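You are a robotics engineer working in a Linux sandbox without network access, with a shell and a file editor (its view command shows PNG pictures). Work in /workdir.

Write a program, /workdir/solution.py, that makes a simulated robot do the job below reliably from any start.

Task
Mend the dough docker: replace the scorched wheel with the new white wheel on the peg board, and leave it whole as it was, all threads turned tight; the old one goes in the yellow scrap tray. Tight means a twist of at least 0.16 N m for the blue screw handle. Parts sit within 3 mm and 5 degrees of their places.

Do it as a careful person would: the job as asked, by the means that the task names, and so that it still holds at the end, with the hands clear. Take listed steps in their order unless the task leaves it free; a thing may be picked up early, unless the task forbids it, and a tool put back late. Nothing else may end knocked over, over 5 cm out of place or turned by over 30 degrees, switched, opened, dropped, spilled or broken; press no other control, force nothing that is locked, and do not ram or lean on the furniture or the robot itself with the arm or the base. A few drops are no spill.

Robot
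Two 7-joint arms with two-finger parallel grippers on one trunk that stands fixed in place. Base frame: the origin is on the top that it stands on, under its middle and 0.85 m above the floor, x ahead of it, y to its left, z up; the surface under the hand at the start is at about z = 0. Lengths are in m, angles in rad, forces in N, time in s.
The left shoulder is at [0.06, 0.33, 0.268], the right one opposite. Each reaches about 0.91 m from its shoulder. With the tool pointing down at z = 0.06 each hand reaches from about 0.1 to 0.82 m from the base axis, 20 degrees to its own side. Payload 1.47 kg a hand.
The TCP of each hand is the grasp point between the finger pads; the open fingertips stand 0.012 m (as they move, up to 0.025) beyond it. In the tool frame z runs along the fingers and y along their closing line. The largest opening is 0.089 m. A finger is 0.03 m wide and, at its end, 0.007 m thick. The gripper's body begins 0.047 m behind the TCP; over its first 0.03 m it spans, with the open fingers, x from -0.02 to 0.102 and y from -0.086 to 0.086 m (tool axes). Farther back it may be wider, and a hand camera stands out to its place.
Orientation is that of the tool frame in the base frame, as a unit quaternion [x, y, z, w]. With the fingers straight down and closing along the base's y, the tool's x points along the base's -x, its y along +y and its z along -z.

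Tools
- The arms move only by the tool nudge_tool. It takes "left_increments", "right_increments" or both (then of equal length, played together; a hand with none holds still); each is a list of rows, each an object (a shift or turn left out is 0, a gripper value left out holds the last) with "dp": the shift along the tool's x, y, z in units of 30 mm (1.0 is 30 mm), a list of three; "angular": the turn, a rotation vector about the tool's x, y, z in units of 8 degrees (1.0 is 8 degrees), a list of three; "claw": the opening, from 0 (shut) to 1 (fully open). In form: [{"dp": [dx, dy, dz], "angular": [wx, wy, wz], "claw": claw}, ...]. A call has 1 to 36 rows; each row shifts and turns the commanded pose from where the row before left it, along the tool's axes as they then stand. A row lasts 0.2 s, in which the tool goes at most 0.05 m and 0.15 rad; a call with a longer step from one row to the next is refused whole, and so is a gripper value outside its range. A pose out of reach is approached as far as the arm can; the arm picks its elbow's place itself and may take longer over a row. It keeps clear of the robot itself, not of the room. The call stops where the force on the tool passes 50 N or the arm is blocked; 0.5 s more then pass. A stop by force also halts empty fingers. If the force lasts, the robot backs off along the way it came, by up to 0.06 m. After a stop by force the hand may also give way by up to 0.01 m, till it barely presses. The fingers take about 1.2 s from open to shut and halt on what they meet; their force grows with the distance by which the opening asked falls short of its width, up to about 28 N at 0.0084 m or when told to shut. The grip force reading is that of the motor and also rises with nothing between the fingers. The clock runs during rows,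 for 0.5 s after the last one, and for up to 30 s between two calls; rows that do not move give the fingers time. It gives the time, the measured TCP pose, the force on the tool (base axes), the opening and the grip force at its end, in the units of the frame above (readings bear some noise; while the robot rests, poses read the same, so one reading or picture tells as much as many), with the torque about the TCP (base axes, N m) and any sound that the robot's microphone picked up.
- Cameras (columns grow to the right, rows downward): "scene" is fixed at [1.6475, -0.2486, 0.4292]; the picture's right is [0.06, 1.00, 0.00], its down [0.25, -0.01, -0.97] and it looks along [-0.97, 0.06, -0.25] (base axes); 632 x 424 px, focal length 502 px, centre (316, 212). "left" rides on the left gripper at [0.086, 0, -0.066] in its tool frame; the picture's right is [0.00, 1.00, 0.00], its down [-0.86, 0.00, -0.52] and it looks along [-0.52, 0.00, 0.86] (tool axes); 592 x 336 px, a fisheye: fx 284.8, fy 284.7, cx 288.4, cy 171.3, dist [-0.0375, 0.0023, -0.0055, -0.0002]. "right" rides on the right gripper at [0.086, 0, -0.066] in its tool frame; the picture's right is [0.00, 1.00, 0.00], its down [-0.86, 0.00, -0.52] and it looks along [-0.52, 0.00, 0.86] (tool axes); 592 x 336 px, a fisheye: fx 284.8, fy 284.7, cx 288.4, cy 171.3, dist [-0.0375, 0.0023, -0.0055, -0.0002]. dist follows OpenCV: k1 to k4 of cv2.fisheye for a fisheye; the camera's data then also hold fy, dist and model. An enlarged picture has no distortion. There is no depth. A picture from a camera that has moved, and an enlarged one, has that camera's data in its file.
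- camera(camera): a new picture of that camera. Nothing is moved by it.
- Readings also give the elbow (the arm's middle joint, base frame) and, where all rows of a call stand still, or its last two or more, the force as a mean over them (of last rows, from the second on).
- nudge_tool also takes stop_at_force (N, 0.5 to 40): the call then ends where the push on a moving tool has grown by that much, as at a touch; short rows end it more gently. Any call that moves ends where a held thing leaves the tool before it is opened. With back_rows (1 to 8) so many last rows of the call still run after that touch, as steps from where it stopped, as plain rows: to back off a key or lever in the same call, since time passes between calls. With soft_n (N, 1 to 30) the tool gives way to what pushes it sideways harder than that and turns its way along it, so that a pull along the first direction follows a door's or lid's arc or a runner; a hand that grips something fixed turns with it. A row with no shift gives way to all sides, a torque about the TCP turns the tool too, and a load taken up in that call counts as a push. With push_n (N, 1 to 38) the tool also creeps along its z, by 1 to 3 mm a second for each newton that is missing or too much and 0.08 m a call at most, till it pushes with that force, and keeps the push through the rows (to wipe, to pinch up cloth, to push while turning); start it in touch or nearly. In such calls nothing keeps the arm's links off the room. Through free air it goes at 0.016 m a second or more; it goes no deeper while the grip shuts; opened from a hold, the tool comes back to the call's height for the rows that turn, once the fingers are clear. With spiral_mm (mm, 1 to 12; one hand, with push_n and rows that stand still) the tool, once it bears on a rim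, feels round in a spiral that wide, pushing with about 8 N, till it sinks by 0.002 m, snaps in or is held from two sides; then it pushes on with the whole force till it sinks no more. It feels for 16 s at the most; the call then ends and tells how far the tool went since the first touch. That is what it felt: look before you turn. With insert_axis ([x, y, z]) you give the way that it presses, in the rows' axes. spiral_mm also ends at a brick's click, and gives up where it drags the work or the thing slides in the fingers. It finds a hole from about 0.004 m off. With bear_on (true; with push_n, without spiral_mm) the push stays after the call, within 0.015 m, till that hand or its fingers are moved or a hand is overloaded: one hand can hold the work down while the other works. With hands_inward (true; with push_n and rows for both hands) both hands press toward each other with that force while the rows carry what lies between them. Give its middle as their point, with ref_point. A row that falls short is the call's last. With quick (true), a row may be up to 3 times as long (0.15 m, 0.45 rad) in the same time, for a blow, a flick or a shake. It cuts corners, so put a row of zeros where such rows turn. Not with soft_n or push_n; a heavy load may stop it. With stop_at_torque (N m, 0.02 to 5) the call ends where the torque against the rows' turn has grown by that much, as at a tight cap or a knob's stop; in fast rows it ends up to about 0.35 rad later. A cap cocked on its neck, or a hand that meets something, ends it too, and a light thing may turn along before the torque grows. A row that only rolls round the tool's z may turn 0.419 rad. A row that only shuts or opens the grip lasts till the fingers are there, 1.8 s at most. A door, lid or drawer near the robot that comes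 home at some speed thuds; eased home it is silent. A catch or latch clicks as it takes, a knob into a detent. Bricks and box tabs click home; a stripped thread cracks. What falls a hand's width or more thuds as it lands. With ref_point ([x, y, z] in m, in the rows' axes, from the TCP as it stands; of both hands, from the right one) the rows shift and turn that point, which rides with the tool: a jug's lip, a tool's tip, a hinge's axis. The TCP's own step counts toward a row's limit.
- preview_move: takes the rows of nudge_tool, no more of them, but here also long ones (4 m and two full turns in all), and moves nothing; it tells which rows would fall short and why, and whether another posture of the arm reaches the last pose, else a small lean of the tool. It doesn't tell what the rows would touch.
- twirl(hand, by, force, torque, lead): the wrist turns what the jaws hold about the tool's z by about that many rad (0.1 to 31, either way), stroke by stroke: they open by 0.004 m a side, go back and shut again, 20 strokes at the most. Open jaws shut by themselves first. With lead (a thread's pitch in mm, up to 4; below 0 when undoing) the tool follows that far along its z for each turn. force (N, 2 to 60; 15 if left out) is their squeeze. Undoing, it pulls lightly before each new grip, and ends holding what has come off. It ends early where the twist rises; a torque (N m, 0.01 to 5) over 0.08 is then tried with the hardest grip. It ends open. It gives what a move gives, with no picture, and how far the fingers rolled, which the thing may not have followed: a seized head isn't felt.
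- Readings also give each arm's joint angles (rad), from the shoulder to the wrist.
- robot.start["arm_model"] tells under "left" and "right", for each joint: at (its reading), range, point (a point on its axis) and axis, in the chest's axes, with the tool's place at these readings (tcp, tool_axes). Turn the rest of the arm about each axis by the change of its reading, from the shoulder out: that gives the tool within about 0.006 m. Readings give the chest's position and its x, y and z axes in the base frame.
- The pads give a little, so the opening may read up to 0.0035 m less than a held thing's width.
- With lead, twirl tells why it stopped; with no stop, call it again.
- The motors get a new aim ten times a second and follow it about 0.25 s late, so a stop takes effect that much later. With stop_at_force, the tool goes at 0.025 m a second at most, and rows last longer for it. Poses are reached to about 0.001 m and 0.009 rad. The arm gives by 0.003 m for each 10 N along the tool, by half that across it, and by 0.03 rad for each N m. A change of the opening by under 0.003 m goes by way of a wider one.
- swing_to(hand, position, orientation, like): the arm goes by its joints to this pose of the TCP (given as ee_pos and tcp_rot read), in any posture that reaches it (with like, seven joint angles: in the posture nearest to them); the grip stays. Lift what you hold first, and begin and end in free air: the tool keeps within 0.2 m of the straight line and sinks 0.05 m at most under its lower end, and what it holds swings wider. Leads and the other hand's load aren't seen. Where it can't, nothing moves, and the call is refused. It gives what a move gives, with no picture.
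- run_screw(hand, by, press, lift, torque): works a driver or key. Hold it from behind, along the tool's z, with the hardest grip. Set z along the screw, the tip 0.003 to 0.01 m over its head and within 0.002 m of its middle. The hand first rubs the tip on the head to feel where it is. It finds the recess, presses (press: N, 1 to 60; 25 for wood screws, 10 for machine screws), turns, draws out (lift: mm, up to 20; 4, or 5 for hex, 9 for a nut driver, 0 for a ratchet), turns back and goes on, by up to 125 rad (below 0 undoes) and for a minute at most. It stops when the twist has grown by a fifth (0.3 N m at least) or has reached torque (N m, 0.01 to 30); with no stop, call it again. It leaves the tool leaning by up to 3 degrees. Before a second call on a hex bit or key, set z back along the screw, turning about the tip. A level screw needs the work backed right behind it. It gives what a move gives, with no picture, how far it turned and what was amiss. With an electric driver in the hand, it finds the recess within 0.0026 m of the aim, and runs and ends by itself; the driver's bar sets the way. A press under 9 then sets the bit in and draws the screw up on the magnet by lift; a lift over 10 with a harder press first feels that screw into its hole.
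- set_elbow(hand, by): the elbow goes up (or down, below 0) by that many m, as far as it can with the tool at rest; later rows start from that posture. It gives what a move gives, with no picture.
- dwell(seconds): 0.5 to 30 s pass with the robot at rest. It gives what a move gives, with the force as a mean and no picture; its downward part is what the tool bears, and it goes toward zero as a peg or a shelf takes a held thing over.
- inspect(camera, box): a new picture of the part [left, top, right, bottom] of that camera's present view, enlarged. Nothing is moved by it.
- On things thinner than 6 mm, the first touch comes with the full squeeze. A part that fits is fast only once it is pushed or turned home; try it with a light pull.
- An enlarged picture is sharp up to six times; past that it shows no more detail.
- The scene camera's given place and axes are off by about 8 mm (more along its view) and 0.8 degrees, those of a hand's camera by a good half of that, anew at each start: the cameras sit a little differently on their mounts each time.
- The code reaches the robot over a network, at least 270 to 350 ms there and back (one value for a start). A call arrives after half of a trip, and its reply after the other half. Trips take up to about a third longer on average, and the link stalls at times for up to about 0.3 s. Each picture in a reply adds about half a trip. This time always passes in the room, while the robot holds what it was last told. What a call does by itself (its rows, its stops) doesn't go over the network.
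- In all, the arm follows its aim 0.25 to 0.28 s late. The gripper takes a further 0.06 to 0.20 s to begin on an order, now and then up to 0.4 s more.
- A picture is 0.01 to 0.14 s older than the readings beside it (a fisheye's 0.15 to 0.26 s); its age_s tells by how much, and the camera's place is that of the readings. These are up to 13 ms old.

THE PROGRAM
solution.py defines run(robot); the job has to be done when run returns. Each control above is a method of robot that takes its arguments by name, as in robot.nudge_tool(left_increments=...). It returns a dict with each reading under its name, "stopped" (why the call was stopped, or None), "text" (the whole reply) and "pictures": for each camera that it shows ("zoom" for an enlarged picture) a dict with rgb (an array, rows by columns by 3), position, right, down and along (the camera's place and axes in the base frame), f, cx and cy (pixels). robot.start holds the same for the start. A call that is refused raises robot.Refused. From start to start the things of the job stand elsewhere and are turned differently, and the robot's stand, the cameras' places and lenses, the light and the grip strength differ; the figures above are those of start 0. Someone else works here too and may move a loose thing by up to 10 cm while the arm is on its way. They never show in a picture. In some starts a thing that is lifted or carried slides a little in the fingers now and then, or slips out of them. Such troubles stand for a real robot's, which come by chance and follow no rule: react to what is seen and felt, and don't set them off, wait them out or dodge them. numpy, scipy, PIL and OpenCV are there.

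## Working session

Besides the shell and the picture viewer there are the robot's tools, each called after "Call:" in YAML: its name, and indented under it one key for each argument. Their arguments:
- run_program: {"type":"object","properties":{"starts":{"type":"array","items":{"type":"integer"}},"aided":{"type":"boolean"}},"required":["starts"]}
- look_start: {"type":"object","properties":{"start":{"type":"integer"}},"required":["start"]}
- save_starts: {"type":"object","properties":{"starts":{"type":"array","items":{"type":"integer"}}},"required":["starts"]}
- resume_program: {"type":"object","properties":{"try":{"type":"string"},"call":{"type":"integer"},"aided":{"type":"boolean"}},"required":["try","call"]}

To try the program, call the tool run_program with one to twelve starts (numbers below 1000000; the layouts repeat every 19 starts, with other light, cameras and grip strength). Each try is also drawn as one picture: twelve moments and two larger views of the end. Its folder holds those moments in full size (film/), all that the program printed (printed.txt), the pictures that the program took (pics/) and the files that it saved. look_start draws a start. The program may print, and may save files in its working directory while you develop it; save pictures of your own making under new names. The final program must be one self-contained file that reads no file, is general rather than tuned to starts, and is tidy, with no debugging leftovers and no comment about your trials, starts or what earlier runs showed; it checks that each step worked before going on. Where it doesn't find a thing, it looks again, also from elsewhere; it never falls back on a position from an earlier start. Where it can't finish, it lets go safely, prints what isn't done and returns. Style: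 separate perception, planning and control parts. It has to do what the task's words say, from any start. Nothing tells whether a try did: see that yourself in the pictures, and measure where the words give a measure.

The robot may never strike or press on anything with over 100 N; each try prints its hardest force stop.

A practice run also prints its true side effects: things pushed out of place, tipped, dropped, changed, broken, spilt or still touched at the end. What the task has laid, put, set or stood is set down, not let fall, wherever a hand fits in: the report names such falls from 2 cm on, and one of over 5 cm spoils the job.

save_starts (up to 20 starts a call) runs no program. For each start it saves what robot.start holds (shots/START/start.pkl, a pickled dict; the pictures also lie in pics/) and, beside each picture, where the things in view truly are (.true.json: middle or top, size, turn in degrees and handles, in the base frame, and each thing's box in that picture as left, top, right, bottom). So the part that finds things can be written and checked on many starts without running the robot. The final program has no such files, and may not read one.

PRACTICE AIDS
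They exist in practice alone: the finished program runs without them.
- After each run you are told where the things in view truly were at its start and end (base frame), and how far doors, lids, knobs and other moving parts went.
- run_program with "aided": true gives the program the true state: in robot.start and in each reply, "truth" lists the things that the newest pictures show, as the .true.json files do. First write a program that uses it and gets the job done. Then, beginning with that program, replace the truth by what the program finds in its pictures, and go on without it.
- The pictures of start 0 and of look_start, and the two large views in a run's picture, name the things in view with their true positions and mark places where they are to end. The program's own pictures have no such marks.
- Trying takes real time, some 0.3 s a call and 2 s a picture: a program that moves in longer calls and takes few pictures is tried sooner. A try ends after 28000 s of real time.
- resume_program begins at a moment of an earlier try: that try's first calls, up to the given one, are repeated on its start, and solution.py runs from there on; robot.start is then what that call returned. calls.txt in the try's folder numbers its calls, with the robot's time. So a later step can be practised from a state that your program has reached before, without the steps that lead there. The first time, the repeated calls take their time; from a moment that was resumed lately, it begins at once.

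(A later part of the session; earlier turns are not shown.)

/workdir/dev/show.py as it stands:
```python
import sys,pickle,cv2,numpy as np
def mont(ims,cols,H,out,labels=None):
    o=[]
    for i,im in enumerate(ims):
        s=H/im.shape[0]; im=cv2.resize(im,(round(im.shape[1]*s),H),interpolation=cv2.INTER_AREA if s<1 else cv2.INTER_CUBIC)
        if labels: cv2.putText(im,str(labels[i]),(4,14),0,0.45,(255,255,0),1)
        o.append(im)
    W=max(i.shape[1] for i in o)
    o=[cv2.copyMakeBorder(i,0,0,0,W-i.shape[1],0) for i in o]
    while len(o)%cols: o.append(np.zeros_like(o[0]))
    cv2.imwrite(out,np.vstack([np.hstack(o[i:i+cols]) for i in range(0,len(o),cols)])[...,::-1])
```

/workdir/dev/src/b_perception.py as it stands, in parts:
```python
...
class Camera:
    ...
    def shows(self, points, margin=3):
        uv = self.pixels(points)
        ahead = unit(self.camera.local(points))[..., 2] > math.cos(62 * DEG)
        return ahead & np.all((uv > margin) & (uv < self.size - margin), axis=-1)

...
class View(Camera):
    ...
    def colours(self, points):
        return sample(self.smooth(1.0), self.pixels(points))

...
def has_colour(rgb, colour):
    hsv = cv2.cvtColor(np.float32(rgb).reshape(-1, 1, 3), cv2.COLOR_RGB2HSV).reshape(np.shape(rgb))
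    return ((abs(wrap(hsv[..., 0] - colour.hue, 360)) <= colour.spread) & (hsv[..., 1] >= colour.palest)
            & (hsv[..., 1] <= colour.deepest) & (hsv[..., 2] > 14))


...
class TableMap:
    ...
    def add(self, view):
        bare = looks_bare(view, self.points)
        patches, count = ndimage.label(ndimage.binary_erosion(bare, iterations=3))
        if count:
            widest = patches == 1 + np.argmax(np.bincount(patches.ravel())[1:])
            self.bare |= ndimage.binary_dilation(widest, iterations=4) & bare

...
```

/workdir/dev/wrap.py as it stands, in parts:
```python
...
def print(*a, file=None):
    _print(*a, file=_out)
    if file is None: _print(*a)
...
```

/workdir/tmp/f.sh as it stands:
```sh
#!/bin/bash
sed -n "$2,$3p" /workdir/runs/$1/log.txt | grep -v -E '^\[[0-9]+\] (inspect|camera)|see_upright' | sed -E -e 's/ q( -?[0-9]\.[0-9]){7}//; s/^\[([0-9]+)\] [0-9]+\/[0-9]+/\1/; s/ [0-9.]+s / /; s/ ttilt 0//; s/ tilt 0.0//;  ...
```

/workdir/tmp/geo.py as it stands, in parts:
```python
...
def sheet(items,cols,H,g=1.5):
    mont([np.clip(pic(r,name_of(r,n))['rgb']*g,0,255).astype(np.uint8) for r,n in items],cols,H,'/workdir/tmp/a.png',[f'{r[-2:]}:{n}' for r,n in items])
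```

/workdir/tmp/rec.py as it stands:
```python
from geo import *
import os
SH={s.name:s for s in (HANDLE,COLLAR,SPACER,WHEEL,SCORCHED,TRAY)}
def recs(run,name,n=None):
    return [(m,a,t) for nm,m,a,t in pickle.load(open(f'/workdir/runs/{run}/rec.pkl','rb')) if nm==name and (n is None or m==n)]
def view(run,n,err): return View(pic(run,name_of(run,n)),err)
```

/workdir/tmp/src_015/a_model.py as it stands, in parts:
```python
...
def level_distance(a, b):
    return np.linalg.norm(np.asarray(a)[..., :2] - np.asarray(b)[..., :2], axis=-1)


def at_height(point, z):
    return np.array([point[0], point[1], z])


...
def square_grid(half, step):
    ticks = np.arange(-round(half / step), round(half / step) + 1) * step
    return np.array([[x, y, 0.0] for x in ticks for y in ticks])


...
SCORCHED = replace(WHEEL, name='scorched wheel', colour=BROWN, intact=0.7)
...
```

```bash
cd /workdir; tmp/f.sh 017_start68 215 262 170; echo; tmp/f.sh 017_start71 269 300 170; echo; tmp/f.sh 017_start64 212 290 150; cat runs/017_start64/printed.txt; sed -n 253p runs/017_start64/log.txt
```

```text
DROP sw at .4757 -.0996 .2714 rel 0.044 -0.051 0.271
152 r cross.follow n4 p .4998 -.1286 .2871 y-37 w .0660 f 0.1 0.0 0.6 tz 0.03  ['heard: thud']
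153 r cross.follow n3 p .4993 -.1286 .2870 y-37 w .0660 f 0.0 -0.0 0.1 tz 0.00  
Trying again: the sw slipped out of the right hand.
== recover sw
154 r recover.open n1 p .4993 -.1285 .2869 y-37 w .0693 f 0.1 0.1 -0.0 tz 0.00  
155 r rise.follow n6 p .4977 -.1257 .3633 y-37 w .0693 f 0.0 -0.0 -0.1 tz 0.00  
== search sw
156 r cross.follow n7 p .5303 -.1810 .4039 y-60 p-20 w .0693 f 0.2 -0.1 0.3 tz 0.00  
 see_dropped ['sw q 0.44 p .5965 -.4591 .0067 yaw 19 err -2.5 -0.1 -0.3 yaw -8', 'sw q 0.40 p .5962 -.4592 .0067 tilt 0.0 yaw 16 err -2.8 -0.2 -0.3 yaw -11 ttilt 0', 'sw 
158 r cross.follow n15 p .5697 -.3677 .2369 y-78 p-8 w .0728 f -0.5 0.0 0.3 tz 0.00 STOP row 10 the force on the tool passe 
Looking from elsewhere: the right hand was stopped.
159 r rise.follow n6 p .5685 -.3663 .3122 y-78 p-8 w .0700 f -0.2 0.1 0.1 tz 0.00  
160 r cross.follow n11 p .5283 -.1833 .0992 y-60 p-20 w .0694 f 0.3 0.2 -0.3 tz -0.03  
 see_dropped []
 see_any_way sw q 0.00 p .4993 -.1286 .0069 yaw 0 err -86.7 352.4 -0.1 yaw 7
162 r cross.follow n15 p .4478 -.1559 .4101 y-150 p-20 w .0699 f -0.7 -0.3 0.1 tz 0.00  
 see_dropped ['sw q 0.40 p .5841 -.4801 .0072 yaw 25 err -1.9 0.9 0.2 yaw 2', 'sw q 0.40 p .5843 -.4801 .0072 tilt 0.0 yaw 13 err -1.7 0.9 0.2 yaw -10 ttilt 0', 'sw q 0.2
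164 r cross.follow n15 p .5786 -.4828 .1452 y-179 p-5 w .0699 f -0.2 6.8 38.6 tz 0.50  
== stretch
165 r cross.follow n11 p .5771 -.4840 .3987 y180 p5 w .0699 f -0.5 0.4 0.7 tz 0.00  
166 r rise.follow n4 p .5763 -.4832 .4305 y180 p5 w .0699 f -0.2 0.2 0.2 tz 0.03  
167 r stretch.swing n0 p .5619 -.4793 .4298 y-180 w .0699 f -0.1 -0.2 -0.4 tz 0.03  
168 r cross.follow n11 p .5739 -.4815 .1429 y180 p-4 w .0697 f 3.1 1.5 34.6 tz 0.05  
== stretch
169 r cross.follow n11 p .5760 -.4831 .4012 y180 p3 w .0700 f -0.7 0.1 0.7 tz 0.01  
170 r stretch.swing n0 p .5619 -.4798 .4301 y180 w .0697 f 0.4 0.6 0.0 tz -0.01  
171 r cross.follow n11 p .5740 -.4803 .1426 y-180 p-4 w .0697 f 2.9 1.0 32.1 tz 0.07  
Looking from elsewhere: the right hand does not get to its place.
172 r rise.follow n6 p .5677 -.4792 .1923 y-180 w .0701 f -0.3 0.3 0.3 tz 0.03  
173 r cross.follow n14 p .6670 -.1584 .4018 y-150 p-20 w .0701 f -0.1 0.4 0.2 tz 0.01  
 see_dropped []
175 r cross.follow n20 p .5336 -.0237 .3511 y-30 p20 w .0701 f 0.1 0.2 -0.1 tz -0.01  
 see_dropped ['sw q 0.39 p .5443 -.5147 .0075 yaw 24 err -2.7 3.3 0.5 yaw 10', 'sw q 0.33 p .5444 -.5145 .0076 tilt 0.0 yaw 12 err -2.6 3.5 0.6 yaw -2 ttilt 0', 'sw q 0.2
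177 r cross.follow n19 p .5453 -.5364 .1152 y-90 w .0694 f -0.2 -0.6 -0.1 tz 0.02  
 see_dropped ['sw q 0.37 p .5475 -.5144 .0105 yaw 11 err 0.5 3.6 3.5 yaw -3', 'sw q 0.33 p .5488 -.5155 .0083 tilt 0.0 yaw 10 err 1.8 2.5 1.3 yaw -4 ttilt 0']

Trying again: the sw is not where it was.
== recover sw
175 r recover.open n1 p .6969 -.0612 .1288 y-135 p-15 w .0693 f 0.1 -0.1 0.1 tz 0.02  
176 r rise.follow n5 p .6975 -.0617 .2039 y-135 p-15 w .0693 f -0.2 0.2 0.7 tz 0.05  
== search sw
177 r cross.follow n9 p .6600 -.1180 .4048 y-120 p-20 w .0693 f -0.3 -0.1 0.3 tz -0.02  
 see_dropped ['sw q 0.36 p .6914 -.0805 .0068 yaw 1 err -7.6 5.5 -15.2 yaw -4 ttilt 45', 'sw q 0.20 p .7114 -.0848 .0069 tilt 0.0 yaw 22 err 12.4 1.2 -15.1 yaw -13 ttilt 
179 r cross.follow n11 p .6810 -.1005 .1166 y-120 w .0693 f 0.3 -0.0 -0.5 tz -0.03  
 see_dropped ['sw q 0.19 p .6868 -.0877 .0081 yaw 12 err -12.2 -1.7 -13.9 yaw 7 ttilt 45', 'sw q 0.17 p .7022 -.0898 .0060 tilt 0.0 yaw 28 err 3.2 -3.8 -16.0 yaw -7 ttilt
 see_any_way sw q 0.54 p .6903 -.0705 .0083 tilt 89.8 yaw -135 err -8.7 15.5 -13.7 yaw 10 ttilt 45
181 r cross.follow n15 p .6399 -.0365 .4034 y150 p-20 w .0693 f -0.6 -0.1 0.3 tz -0.03  
 see_dropped ['sw q 0.30 p .7094 -.0863 .0070 yaw 23 err 10.4 -0.3 -15.0 yaw -12 ttilt 45', 'sw q 0.26 p .7098 -.0865 .0071 tilt 0.0 yaw 7 err 10.8 -0.5 -14.9 yaw 2 ttilt
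183 r cross.follow n19 p .7625 -.3229 .2824 y60 p35 w .0693 f -0.2 0.1 0.2 tz 0.00  
 see_dropped ['sw q 0.28 p .6879 -.0721 .0066 yaw 1 err -11.1 13.9 -15.4 yaw -4 ttilt 45', 'sw q 0.21 p .6890 -.0736 .0067 tilt 0.0 yaw 16 err -10.0 12.4 -15.3 yaw 11 tti
185 r cross.follow n36 p .6769 -.4213 .2387 y62 p35 w .0708 f 0.6 0.9 0.4 tz 0.00 STOP row 7  the force on the tool passe 
Looking from elsewhere: the right hand was stopped.
186 r rise.follow n5 p .6780 -.4203 .3128 y61 p36 w .0724 f 0.1 -0.2 0.4 tz 0.01  
== stretch
187 r cross.follow n7 p .5846 -.4083 .4286 y61 p-1 w .0724 f -0.3 -0.1 0.0 tz -0.02  
188 r stretch.swing n0 p .2597 -.3601 .4296 y-64 w .0724 f -0.9 -0.4 -0.4 tz 0.03  
== stretch
189 l stretch.swing n0 p .4843 .0125 .4304 y53 w .0688 f 0.1 -0.5 -0.4 tz 0.03  
190 l cross.follow n36 p .6219 .1886 .2790 y-60 p35 w .0688 f 0.9 -0.3 1.6 tz 0.01  
191 l cross.follow n6 p .7615 .1896 .2791 y-60 p35 w .0688 f 0.6 -0.1 0.2 tz 0.01  

DROP sw at .5232 -.0911 .1783 rel 0.092 -0.113 0.178
149 r cross.follow n9 p .5342 -.1049 .1659 y-43 w .0672 f -0.1 -0.1 -0.3 tz 0.01  ['heard: thud']
150 r cross.follow n3 p .5337 -.1051 .1657 y-43 w .0672 f -0.1 -0.2 -0.2 tz -0.04  
Trying again: the sw slipped out of the right hand.
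== recover sw
151 r rise.follow n5 p .5335 -.1037 .2409 y-43 w .0672 f 0.0 -0.0 0.3 tz 0.02  
== search sw
152 r cross.follow n7 p .5634 -.1584 .4029 y-60 p-20 w .0672 f -0.4 -0.2 0.6 tz 0.01  
 see_dropped ['sw q 0.63 p .3938 -.0724 .0070 yaw 15 err -1.2 3.6 -0.0 yaw 0', 'sw q 0.63 p .3938 -.0724 .0070 tilt 0.0 yaw 15 err -1.2 3.6 -0.0 yaw 0
154 r cross.follow n17 p .4037 -.0903 .1157 y-60 w .0672 f 0.2 -0.1 -0.3 tz 0.01  
 see_dropped ['sw q 0.77 p .3951 -.0743 .0064 yaw 15 err 0.1 1.7 -0.6 yaw -0', 'sw q 0.61 p .3951 -.0743 .0065 tilt 0.0 yaw 11 err 0.1 1.7 -0.5 yaw -4
 see_any_way sw q 0.77 p .3951 -.0743 .0064 yaw 15 err 0.1 1.7 -0.6 yaw -0
 shows_hole True
 spikes_present [45, 105, 135, 225, 255, 315]
== take sw
156 r cross.follow n17 p .3951 -.0750 .1040 y-135 p-28 w .0672 f 0.3 -0.3 0.0 tz 0.03  
 see_again sw q 0.78 p .3953 -.0741 .0071 yaw 15 err 0.3 1.9 0.1 yaw -0
158 r take.feel n16 p .3946 -.0768 .0299 y-135 p-28 w .0672 f -0.7 -0.5 -0.1 tz 0.00  
159 r settle.follow n3 p .3940 -.0762 .0290 y-135 p-28 w .0672 f -0.2 -0.1 0.1 tz -0.01  
160 r settle.follow n3 p .3941 -.0762 .0285 y-135 p-28 w .0672 f 0.0 -0.3 -0.3 tz 0.00  
161 r settle.follow n3 p .3938 -.0756 .0285 y-135 p-28 w .0672 f -0.1 -0.4 -0.1 tz 0.01  
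 see_again sw q 0.75 p .3957 -.0739 .0069 yaw 15 err 0.7 2.1 -0.1 yaw -0
163 r take.grip n1 p .3938 -.0756 .0286 y-135 p-28 w .0562 f -0.0 -0.2 0.2 tz -0.02  
164 r take.feel n16 p .3915 -.0753 .1012 y-135 p-28 w .0562 f 0.1 -0.8 0.1 tz 0.00  
== put_in_tray right
165 r cross.follow n15 p .5571 -.1305 .1090 y-46 p-28 w .0562 f -0.0 0.4 -0.1 tz -0.02  
166 r rise.follow n4 p .5560 -.1309 .1491 y-46 p-28 w .0562 f -0.4 -0.0 -0.1 tz 0.01  
 sightings ['scrap tray q 0.62 p .5642 -.1259 .0126 yaw 135 err -1.8 1.1 -0.4 yaw -0']
 see_in_hand sw q 0.84 p -.0087 .0006 .0199 yaw 105 err -0.6 1.1 -0.4 yaw -0 slid -0.8 0.6 -0.4
169 r settle.follow n7 p .5731 -.1283 .0733 y-45 p-27 w .0562 f 0.1 0.1 -0.2 tz -0.03  ['the right forearm leant on something, up to 20 N']
170 r settle.follow n3 p .5687 -.1250 .0734 y-45 p-28 w .0562 f 0.2 0.3 -0.4 tz 0.02  ['the right forearm leant on something, up to 30 N']
171 r settle.follow n3 p .5681 -.1277 .0727 y-45 p-28 w .0562 f -0.1 0.2 -0.1 tz -0.04  ['the right forearm leant on something, up to 42 N', 'hardest 
172 r settle.follow n3 p .5697 -.1278 .0731 y-45 p-28 w .0562 f 0.1 -0.3 -0.4 tz 0.02  ['the right forearm leant on something, up to 54 N', 'hardest p
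Trying again: the right hand does not come to its place.
== recover sw
173 r rise.follow n6 p .5584 -.1285 .1298 y-45 p-29 w .0562 f -0.4 0.3 0.1 tz -0.01  ['the right forearm leant on something, up to 54 N', 'hardest pre
== park right right
174 r cross.follow n7 p .4210 -.1909 .1014 y-45 p-28 w .0562 f -0.4 -0.4 -0.5 tz -0.04  ['hardest press of base, trunk or arm so far: 54 N']
 see_in_hand sw q 0.81 p -.0087 .0006 .0199 yaw 105 err -1.1 1.6 -0.1 yaw -1 ttilt 1 slid 0.0 0.0 -0.0
 is_bare_round True
177 r settle.follow n5 p .4188 -.1902 .0539 y-45 p-28 w .0562 f 0.4 -0.3 -0.3 tz 0.01  ['hardest press of base, trunk or arm so far: 54 N']
178 r settle.follow n3 p .4203 -.1916 .0552 y-45 p-28 w .0562 f -0.3 0.0 -0.2 tz 0.03  ['hardest press of base, trunk or arm so far: 54 N']
179 r settle.follow n3 p .4213 -.1913 .0536 y-45 p-28 w .0562 f 0.1 0.1 0.2 tz 0.01  ['hardest press of base, trunk or arm so far: 54 N']
180 r settle.follow n3 p .4210 -.1924 .0538 y-45 p-28 w .0562 f 0.1 -0.0 -0.1 tz 0.00  ['hardest press of base, trunk or arm so far: 54 N']
181 r lower.feel n5 p .4211 -.1919 .0343 y-45 p-28 w .0562 f 0.8 0.1 -0.5 tz -0.02  ['hardest press of base, trunk or arm so far: 54 N']
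182 r lower.feel n11 p .4211 -.1919 .0286 y-45 p-28 w .0562 f 0.0 -0.9 -0.5 tz 0.02 STOP F ['hardest press of base, trunk or arm so far: 54 N']
183 r release.open n1 p .4212 -.1919 .0286 y-45 p-28 w .0688 f -0.1 0.1 0.2 tz -0.01  ['hardest press of base, trunk or arm so far: 54 N']
184 r rise.follow n5 p .4221 -.1913 .1047 y-45 p-28 w .0688 f -0.4 0.0 0.2 tz 0.01  ['hardest press of base, trunk or arm so far: 54 N']
 see_again sw q 0.84 p .4197 -.1899 .0069 yaw 105 err -1.3 1.1 -0.1 yaw -1
== take sw
186 r cross.follow n7 p .4193 -.1890 .0996 y-60 w .0688 f 0.4 -0.2 0.1 tz 0.00  ['hardest press of base, trunk or arm so far: 54 N']
 see_again sw q 0.77 p .4206 -.1901 .0066 yaw 105 err -0.4 0.9 -0.4 yaw -1
188 r take.feel n16 p .4200 -.1916 .0241 y-60 w .0688 f -0.9 -0.1 -0.4 tz 0.05  ['hardest press of base, trunk or arm so far: 54 N']
189 r settle.follow n3 p .4204 -.1900 .0227 y-59 w .0688 f 0.3 -0.1 0.0 tz -0.04  ['hardest press of base, trunk or arm so far: 54 N']
190 r settle.follow n3 p .4210 -.1890 .0239 y-60 w .0688 f -0.0 -0.1 0.2 tz 0.02  ['hardest press of base, trunk or arm so far: 54 N']
191 r settle.follow n3 p .4208 -.1900 .0237 y-60 w .0688 f 0.1 0.0 -0.0 tz 0.01  ['hardest press of base, trunk or arm so far: 54 N']
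 see_again sw q 0.87 p .4203 -.1902 .0065 yaw 105 err -0.7 0.8 -0.5 yaw -1
193 r take.grip n1 p .4207 -.1900 .0239 y-60 w .0541 f -0.1 -0.1 0.5 tz 0.05  ['hardest press of base, trunk or arm so far: 54 N']
194 r take.feel n15 p .4201 -.1915 .0985 y-60 w .0541 f 0.6 0.4 0.6 tz -0.01  ['hardest press of base, trunk or arm so far: 54 N']
== put_in_tray right
195 r cross.follow n7 p .5601 -.1271 .1035 y-46 w .0541 f 0.8 0.5 -0.0 tz -0.01  ['hardest press of base, trunk or arm so far: 54 N']
Trying again: the scorched wheel slipped out of the right hand.
Trying again: the right hand does not come to its place.
Trying again: the handle slipped out of the left hand.
The docker is mended.
376 calls, 2378 s
[171] 1274/416 r settle.follow n3 p 0.5681 -0.1277 0.0727 y-45 p-28 w 0.0562 f -0.1 0.2 -0.1 tz -0.04 q 0.4 0.6 -0.2 1.6 0.6 1.2 -2.4  ['the right forearm leant on something, up to 42 N', 'hardest press of base, trunk or arm so far: 42 N']
```

```bash
cd /workdir; grep -n -E "^\[[0-9]+\] (inspect|camera)|see_any_way|DROP|shows_hole" runs/017_start63/log.txt | grep -B1 -A1 see_any_way | cut -c1-170 | head -40; for s in 60 71; do echo -- $s; grep -E "^\[[0-9]+\] (inspect|camera)|see_any_way" runs/017_start$s/log.txt | grep -B1 see_any_way | grep -v '^--' | cut -c1-170; done; grep -h "slipped" runs/0{0,1}[0-46-9]_*/printed.txt | sort | uniq -c
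```

```text
170:[118] inspect {'camera': 'left', 'box': [213, 49, 351, 187]}
173:    see_any_way 4.3s spacer q 0.43 p 0.2460 -0.2061 0.0129 tilt 90.0 yaw -121 err -221.0 -192.1 -156.1 yaw 102 ttilt 0
175:[120] inspect {'camera': 'left', 'box': [216, 49, 354, 187]}
178:    see_any_way 2.6s spacer q 0.00 p 0.4050 -0.0350 0.0060 tilt 0.0 yaw 0 err -62.0 -21.0 -163.0 yaw -137 ttilt 0
180:[122] inspect {'camera': 'left', 'box': [219, 52, 357, 190]}
183:    see_any_way 4.4s spacer q 0.74 p 0.3596 -0.2488 0.0259 tilt 35.3 yaw -120 err -107.4 -234.8 -143.1 yaw 103 ttilt 0
186:[124] inspect {'camera': 'left', 'box': [237, 64, 329, 156]}
--
206:[137] inspect {'camera': 'left', 'box': [235, 68, 331, 164]}
209:    see_any_way 4.1s spacer q 0.70 p 0.3553 -0.2700 0.0231 tilt 52.5 yaw -125 err -111.7 -256.0 -145.9 yaw 98 ttilt 0
217:[142] inspect {'camera': 'right', 'box': [219, 45, 355, 181]}
-- 60
[156] inspect {'camera': 'right', 'box': [196, 25, 386, 215]}
    see_any_way 27.0s scorched wheel q 0.66 p 0.5932 -0.1386 0.0108 tilt 0.0 yaw 28 err -0.8 -0.6 -0.2 yaw 0 ttilt 0
[166] inspect {'camera': 'right', 'box': [194, 21, 386, 213]}
    see_any_way 25.8s scorched wheel q 0.71 p 0.5653 -0.1282 0.0107 tilt 0.0 yaw 29 err -0.7 -0.2 -0.3 yaw 1 ttilt 0
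[186] inspect {'camera': 'right', 'box': [196, 20, 386, 210]}
    see_any_way 14.6s scorched wheel q 0.00 p 0.5618 -0.1269 0.0069 tilt 0.0 yaw 0 err 39.8 -12.9 -17.1 yaw -0 ttilt 90
-- 71
[153] inspect {'camera': 'right', 'box': [195, 7, 385, 197]}
    see_any_way 26.4s scorched wheel q 0.81 p 0.6845 -0.0906 0.0320 tilt 0.1 yaw 12 err 0.5 -0.6 0.0 yaw -1 ttilt 0
[170] inspect {'camera': 'right', 'box': [195, 6, 385, 196]}
    see_any_way 25.3s scorched wheel q 0.61 p 0.6907 -0.0669 0.0066 tilt 78.1 yaw -155 err -8.3 19.1 -15.4 yaw -10 ttilt 45
[180] inspect {'camera': 'right', 'box': [195, 9, 385, 199]}
    see_any_way 28.2s scorched wheel q 0.54 p 0.6903 -0.0705 0.0083 tilt 89.8 yaw -135 err -8.7 15.5 -13.7 yaw 10 ttilt 45
     15 Trying again: the collar slipped out of the left hand.
     29 Trying again: the handle slipped out of the left hand.
      1 Trying again: the handle slipped out of the right hand.
     23 Trying again: the scorched wheel slipped out of the right hand.
     11 Trying again: the spacer slipped out of the left hand.
      8 Trying again: the white wheel slipped out of the left hand.
```

```bash
cd /workdir/tmp; cat > t40.py <<'E'
from rec import *
sheet([('017_start63',122),('017_start63',137),('017_start60',186),('017_start71',153),('017_start71',170),('017_start71',180)],3,380)
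E
python3 t40.py; cd ..; for r in 010 012 014 016; do grep -h "slipped" runs/${r}_*/printed.txt | sort | uniq -c; echo; done
```

```text
      1 Trying again: the collar slipped out of the left hand.
      1 Trying again: the spacer slipped out of the left hand.
      1 Trying again: the white wheel slipped out of the left hand.


      1 Trying again: the collar slipped out of the left hand.
      2 Trying again: the scorched wheel slipped out of the right hand.

      2 Trying again: the collar slipped out of the left hand.
```

View /workdir/tmp/a.png

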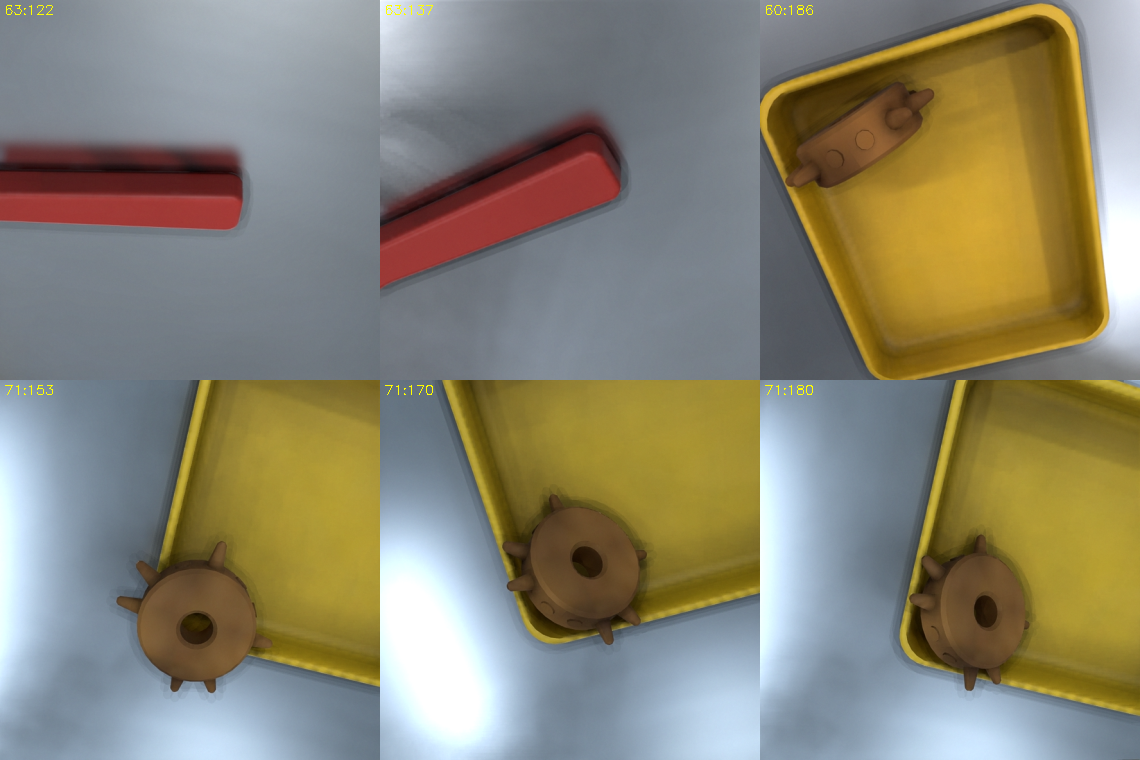

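```bash
cd /workdir; for d in runs/01[3-7]_start*; do awk -v d=$d '/== search/{s=1} /== take|see_dropped/{s=0} s&&/see_on_spindle/{print substr(d,6), $0}' $d/log.txt; done | cut -c1-150 | sed -E 's/ +see_on_spindle [0-9.]+s//; s/ tilt 0.0 yaw -?[0-9]+//' | head -50; cat dev/P.py | head -20
```

```text
014_start50 white wheel q 0.51 p 0.6069 0.0563 0.2089 
017_start65 collar q 0.63 p 0.6091 0.0588 0.2259 err 1.1 1.8 4.9 yaw -138 ttilt 0
017_start65 white wheel q 0.17 p 0.6077 0.0548 0.1789 err -1.3 -2.2 21.9 yaw 8 ttilt 0
017_start65 white wheel q 0.19 p 0.6096 0.0546 0.1795 err 0.6 -2.4 22.5 yaw -1 ttilt 0
import glob,pickle,sys,time
sys.path.insert(0,'/workdir/dev')
from show import mont
for f in sorted(glob.glob('/workdir/dev/src/[a-e]_*.py')): exec(compile(open(f).read(),f,'exec'))
def draw(view,shape,pose,gain=1.5,col=(0,255,0),im=None,up=1):
    if im is None:
        im=np.clip(view.rgb*gain,0,255).astype(np.uint8)
        if up>1: im=cv2.resize(im,None,fx=up,fy=up,interpolation=cv2.INTER_CUBIC)
    pts,_=outline(shape,pose.local(view.camera.p),view.density(pose.p)>4000)
    for u,v in view.pixels(pose.apply(pts)): cv2.circle(im,(int(round(((u+.5)*up-.5)*8)),int(round(((v+.5)*up-.5)*8))),10,col,-1,cv2.LINE_AA,3)
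    return im
def load(r): return pickle.load(open(f'/workdir/runs/{r}/log.pkl','rb'))
def true_docker(s):
    import json
    t=json.load(open(glob.glob(f'/workdir/shots/{s%19}/pics/*scene.true.json')[0])); t=t if isinstance(t,list) else t['things']
    for f in glob.glob(f'/workdir/shots/{s%19}/pics/*.true.json'):
        t=json.load(open(f)); t=t if isinstance(t,list) else t['things']
        for x in t:
            if x['name']=='blue screw handle':
                h=np.array(x['centre']); h[:2]=np.round(h[:2]/0.00707107)*0.00707107; return hawk: fatal: cannot open file `runs/013_start31/log.txt' for reading: No such file or directory
awk: fatal: cannot open file `runs/015_start46/log.txt' for reading: No such file or directory
```

```bash
cd /workdir/tmp; cat > t41.py <<'E'
from rec import *
import glob
def patches(view, shape, point, half, step=0.002):
    points = point + square_grid(half, step)
    coloured = view.shows(points) & has_colour(view.colours(points), shape.colour)
    labels, count = ndimage.label(ndimage.binary_opening(coloured.reshape(-1, round(len(points)**.5)), iterations=2))
    out=[]
    for k in range(count):
        p=points[labels.ravel()==k+1]; m=p.mean(0)
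        out.append((m,len(p)*step**2*1e4,level_distance(p,m).max()))
    return out
for d in sorted(glob.glob('/workdir/runs/01[3-7]_start*')):
    run=d.split('/')[-1]
    try: R=recs(run,'see_dropped')
    except Exception as e: continue
    seen=set()
    for n,a,t in R:
        if a[1]!='scorched wheel' or n in seen: continue
        seen.add(n)
        v=view(run,n,a[0]); half=0.42 if a[3]>0.1 else 0.06
        tr=[x for x in t if x['name']=='scorched wheel']
        ps=patches(v,SCORCHED,at_height(a[2],0.022),half)
        s=''
        for m,A,r in ps:
            if 3<A<40 and r<0.05:
                e=level_distance(m,tr[0]['centre']) if tr else -1
                s+=f" [{'*' if 0<=e<0.025 else ''}{e*1e3:.0f} A{A:.0f} r{r*1e3:.0f}]"
        print(run[1:3],run[-2:],n,'W' if half>0.1 else 'C',(tr[0]['tilt'] if tr else None),s)
E
python3 t41.py 2>&1 | tail -90
```

```text
17 60 154 W 0  [*1 A17 r26]
17 60 156 C 0  [*3 A13 r21]
17 60 166 C 0  [*4 A13 r21]
17 60 184 W 90  [*6 A10 r25]
17 60 186 C 90  [*2 A7 r23]
17 60 188 W 90  [247 A9 r23] [*4 A9 r25]
17 60 190 W 90  [*4 A12 r26]
17 60 192 W 90 
17 60 194 W 90  [270 A14 r42] [*4 A9 r26]
17 60 196 W 90  [243 A20 r45] [*3 A14 r26]
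17 60 198 W 90  [252 A12 r39] [*1 A11 r24]
17 60 200 W 90  [255 A12 r40] [*1 A11 r24]
17 60 202 W 90  [260 A22 r49] [*4 A8 r22]
17 60 204 W 90  [*3 A11 r28]
17 60 206 W 90  [*4 A15 r29]
17 60 208 W 90  [*5 A14 r28]
17 61 150 W 0  [*7 A12 r21]
17 61 152 C 0  [*6 A12 r21]
17 62 153 W 0 
17 62 155 C 0  [*9 A23 r40] [52 A5 r23] [50 A5 r23] [50 A3 r17]
17 62 167 W 0  [319 A14 r32]
17 62 169 C 0  [*8 A26 r39] [53 A8 r33]
17 62 171 W 0 
17 62 173 C 0  [*6 A20 r33] [49 A4 r16]
17 64 153 W 0  [*4 A11 r20]
17 64 155 C 0  [*6 A12 r22]
17 65 153 W 0  [*7 A10 r21]
17 65 155 C 0  [*6 A12 r21]
17 65 169 W 0  [246 A3 r15] [*5 A13 r22]
17 65 171 C 0  [*12 A10 r21]
17 65 173 W 0  [240 A3 r12] [243 A3 r15] [*1 A13 r22]
17 65 175 W 0  [*7 A12 r21]
17 65 177 C 0  [*4 A12 r21]
17 66 161 W 0  [338 A5 r14] [*4 A13 r22]
17 66 163 C 0  [*3 A12 r21]
17 66 178 W 0  [392 A5 r13] [*2 A18 r27]
17 66 180 C 0  [*3 A14 r23]
17 67 196 W 180  [*15 A16 r24]
17 67 201 C 180 
17 67 203 C 180 
17 67 205 W 180  [*13 A8 r21]
17 67 207 W 180  [*25 A15 r24]
17 67 211 W 180  [570 A15 r30] [*3 A10 r21]
17 67 213 C 180 
17 67 215 C 180 
17 67 217 W 180  [599 A27 r50]
17 67 222 W 180  [27 A13 r24]
17 67 227 C 180 
17 67 229 W 180  [613 A12 r37] [*16 A15 r23]
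17 67 231 W 180  [609 A11 r35]
17 67 233 W 180  [599 A12 r35]
17 67 235 W 180  [*8 A13 r21]
17 67 237 C 180 
17 67 239 W 180  [603 A26 r48]
17 67 241 W 180  [587 A21 r38] [*14 A13 r23]
17 67 243 C 180 
17 68 157 W 0  [524 A15 r40] [*11 A14 r22]
17 68 161 C 0 
17 68 163 W 0  [547 A22 r49] [*13 A14 r23]
17 68 174 W 0  [594 A5 r19]
17 68 176 W 0  [25 A14 r24]
17 68 178 C 0  [*6 A11 r22]
17 68 180 W 0  [576 A17 r38]
17 68 182 W 0  [577 A16 r36] [*21 A14 r23]
17 68 184 C 0  [*4 A10 r20]
17 68 203 W 0  [*1 A15 r24]
17 68 205 C 0  [*4 A13 r23]
17 68 232 C 0  [*3 A13 r23]
17 69 143 W 180  [*7 A13 r23]
17 69 145 C 180  [*5 A12 r22]
17 69 163 C 180  [*5 A12 r21]
17 70 167 W 0  [219 A15 r36] [*1 A11 r21]
17 70 169 C 0  [*2 A11 r19]
17 71 151 W 0  [*1 A12 r21]
17 71 153 C 0  [*5 A15 r24]
17 71 168 W 45  [*1 A11 r22]
17 71 170 C 45  [*2 A14 r23]
17 71 178 W 45  [*1 A12 r22]
17 71 180 C 45  [*1 A14 r24]
17 71 182 W 45  [*1 A12 r23]
17 71 184 W 45  [*1 A14 r29]
17 71 192 W 45  [*3 A15 r33]
17 71 194 W 45  [318 A7 r25] [*1 A14 r25]
17 71 196 W 45  [340 A26 r48] [*6 A11 r28]
17 71 198 W 45  [330 A4 r17] [304 A5 r19] [*3 A10 r24]
17 71 200 W 45  [301 A4 r18]
17 71 202 W 45  [333 A5 r19] [*1 A10 r22]
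17 71 204 W 45  [*3 A10 r25]
17 71 209 W 45  [*2 A13 r23]
17 71 211 W 45  [*5 A7 r20]
```

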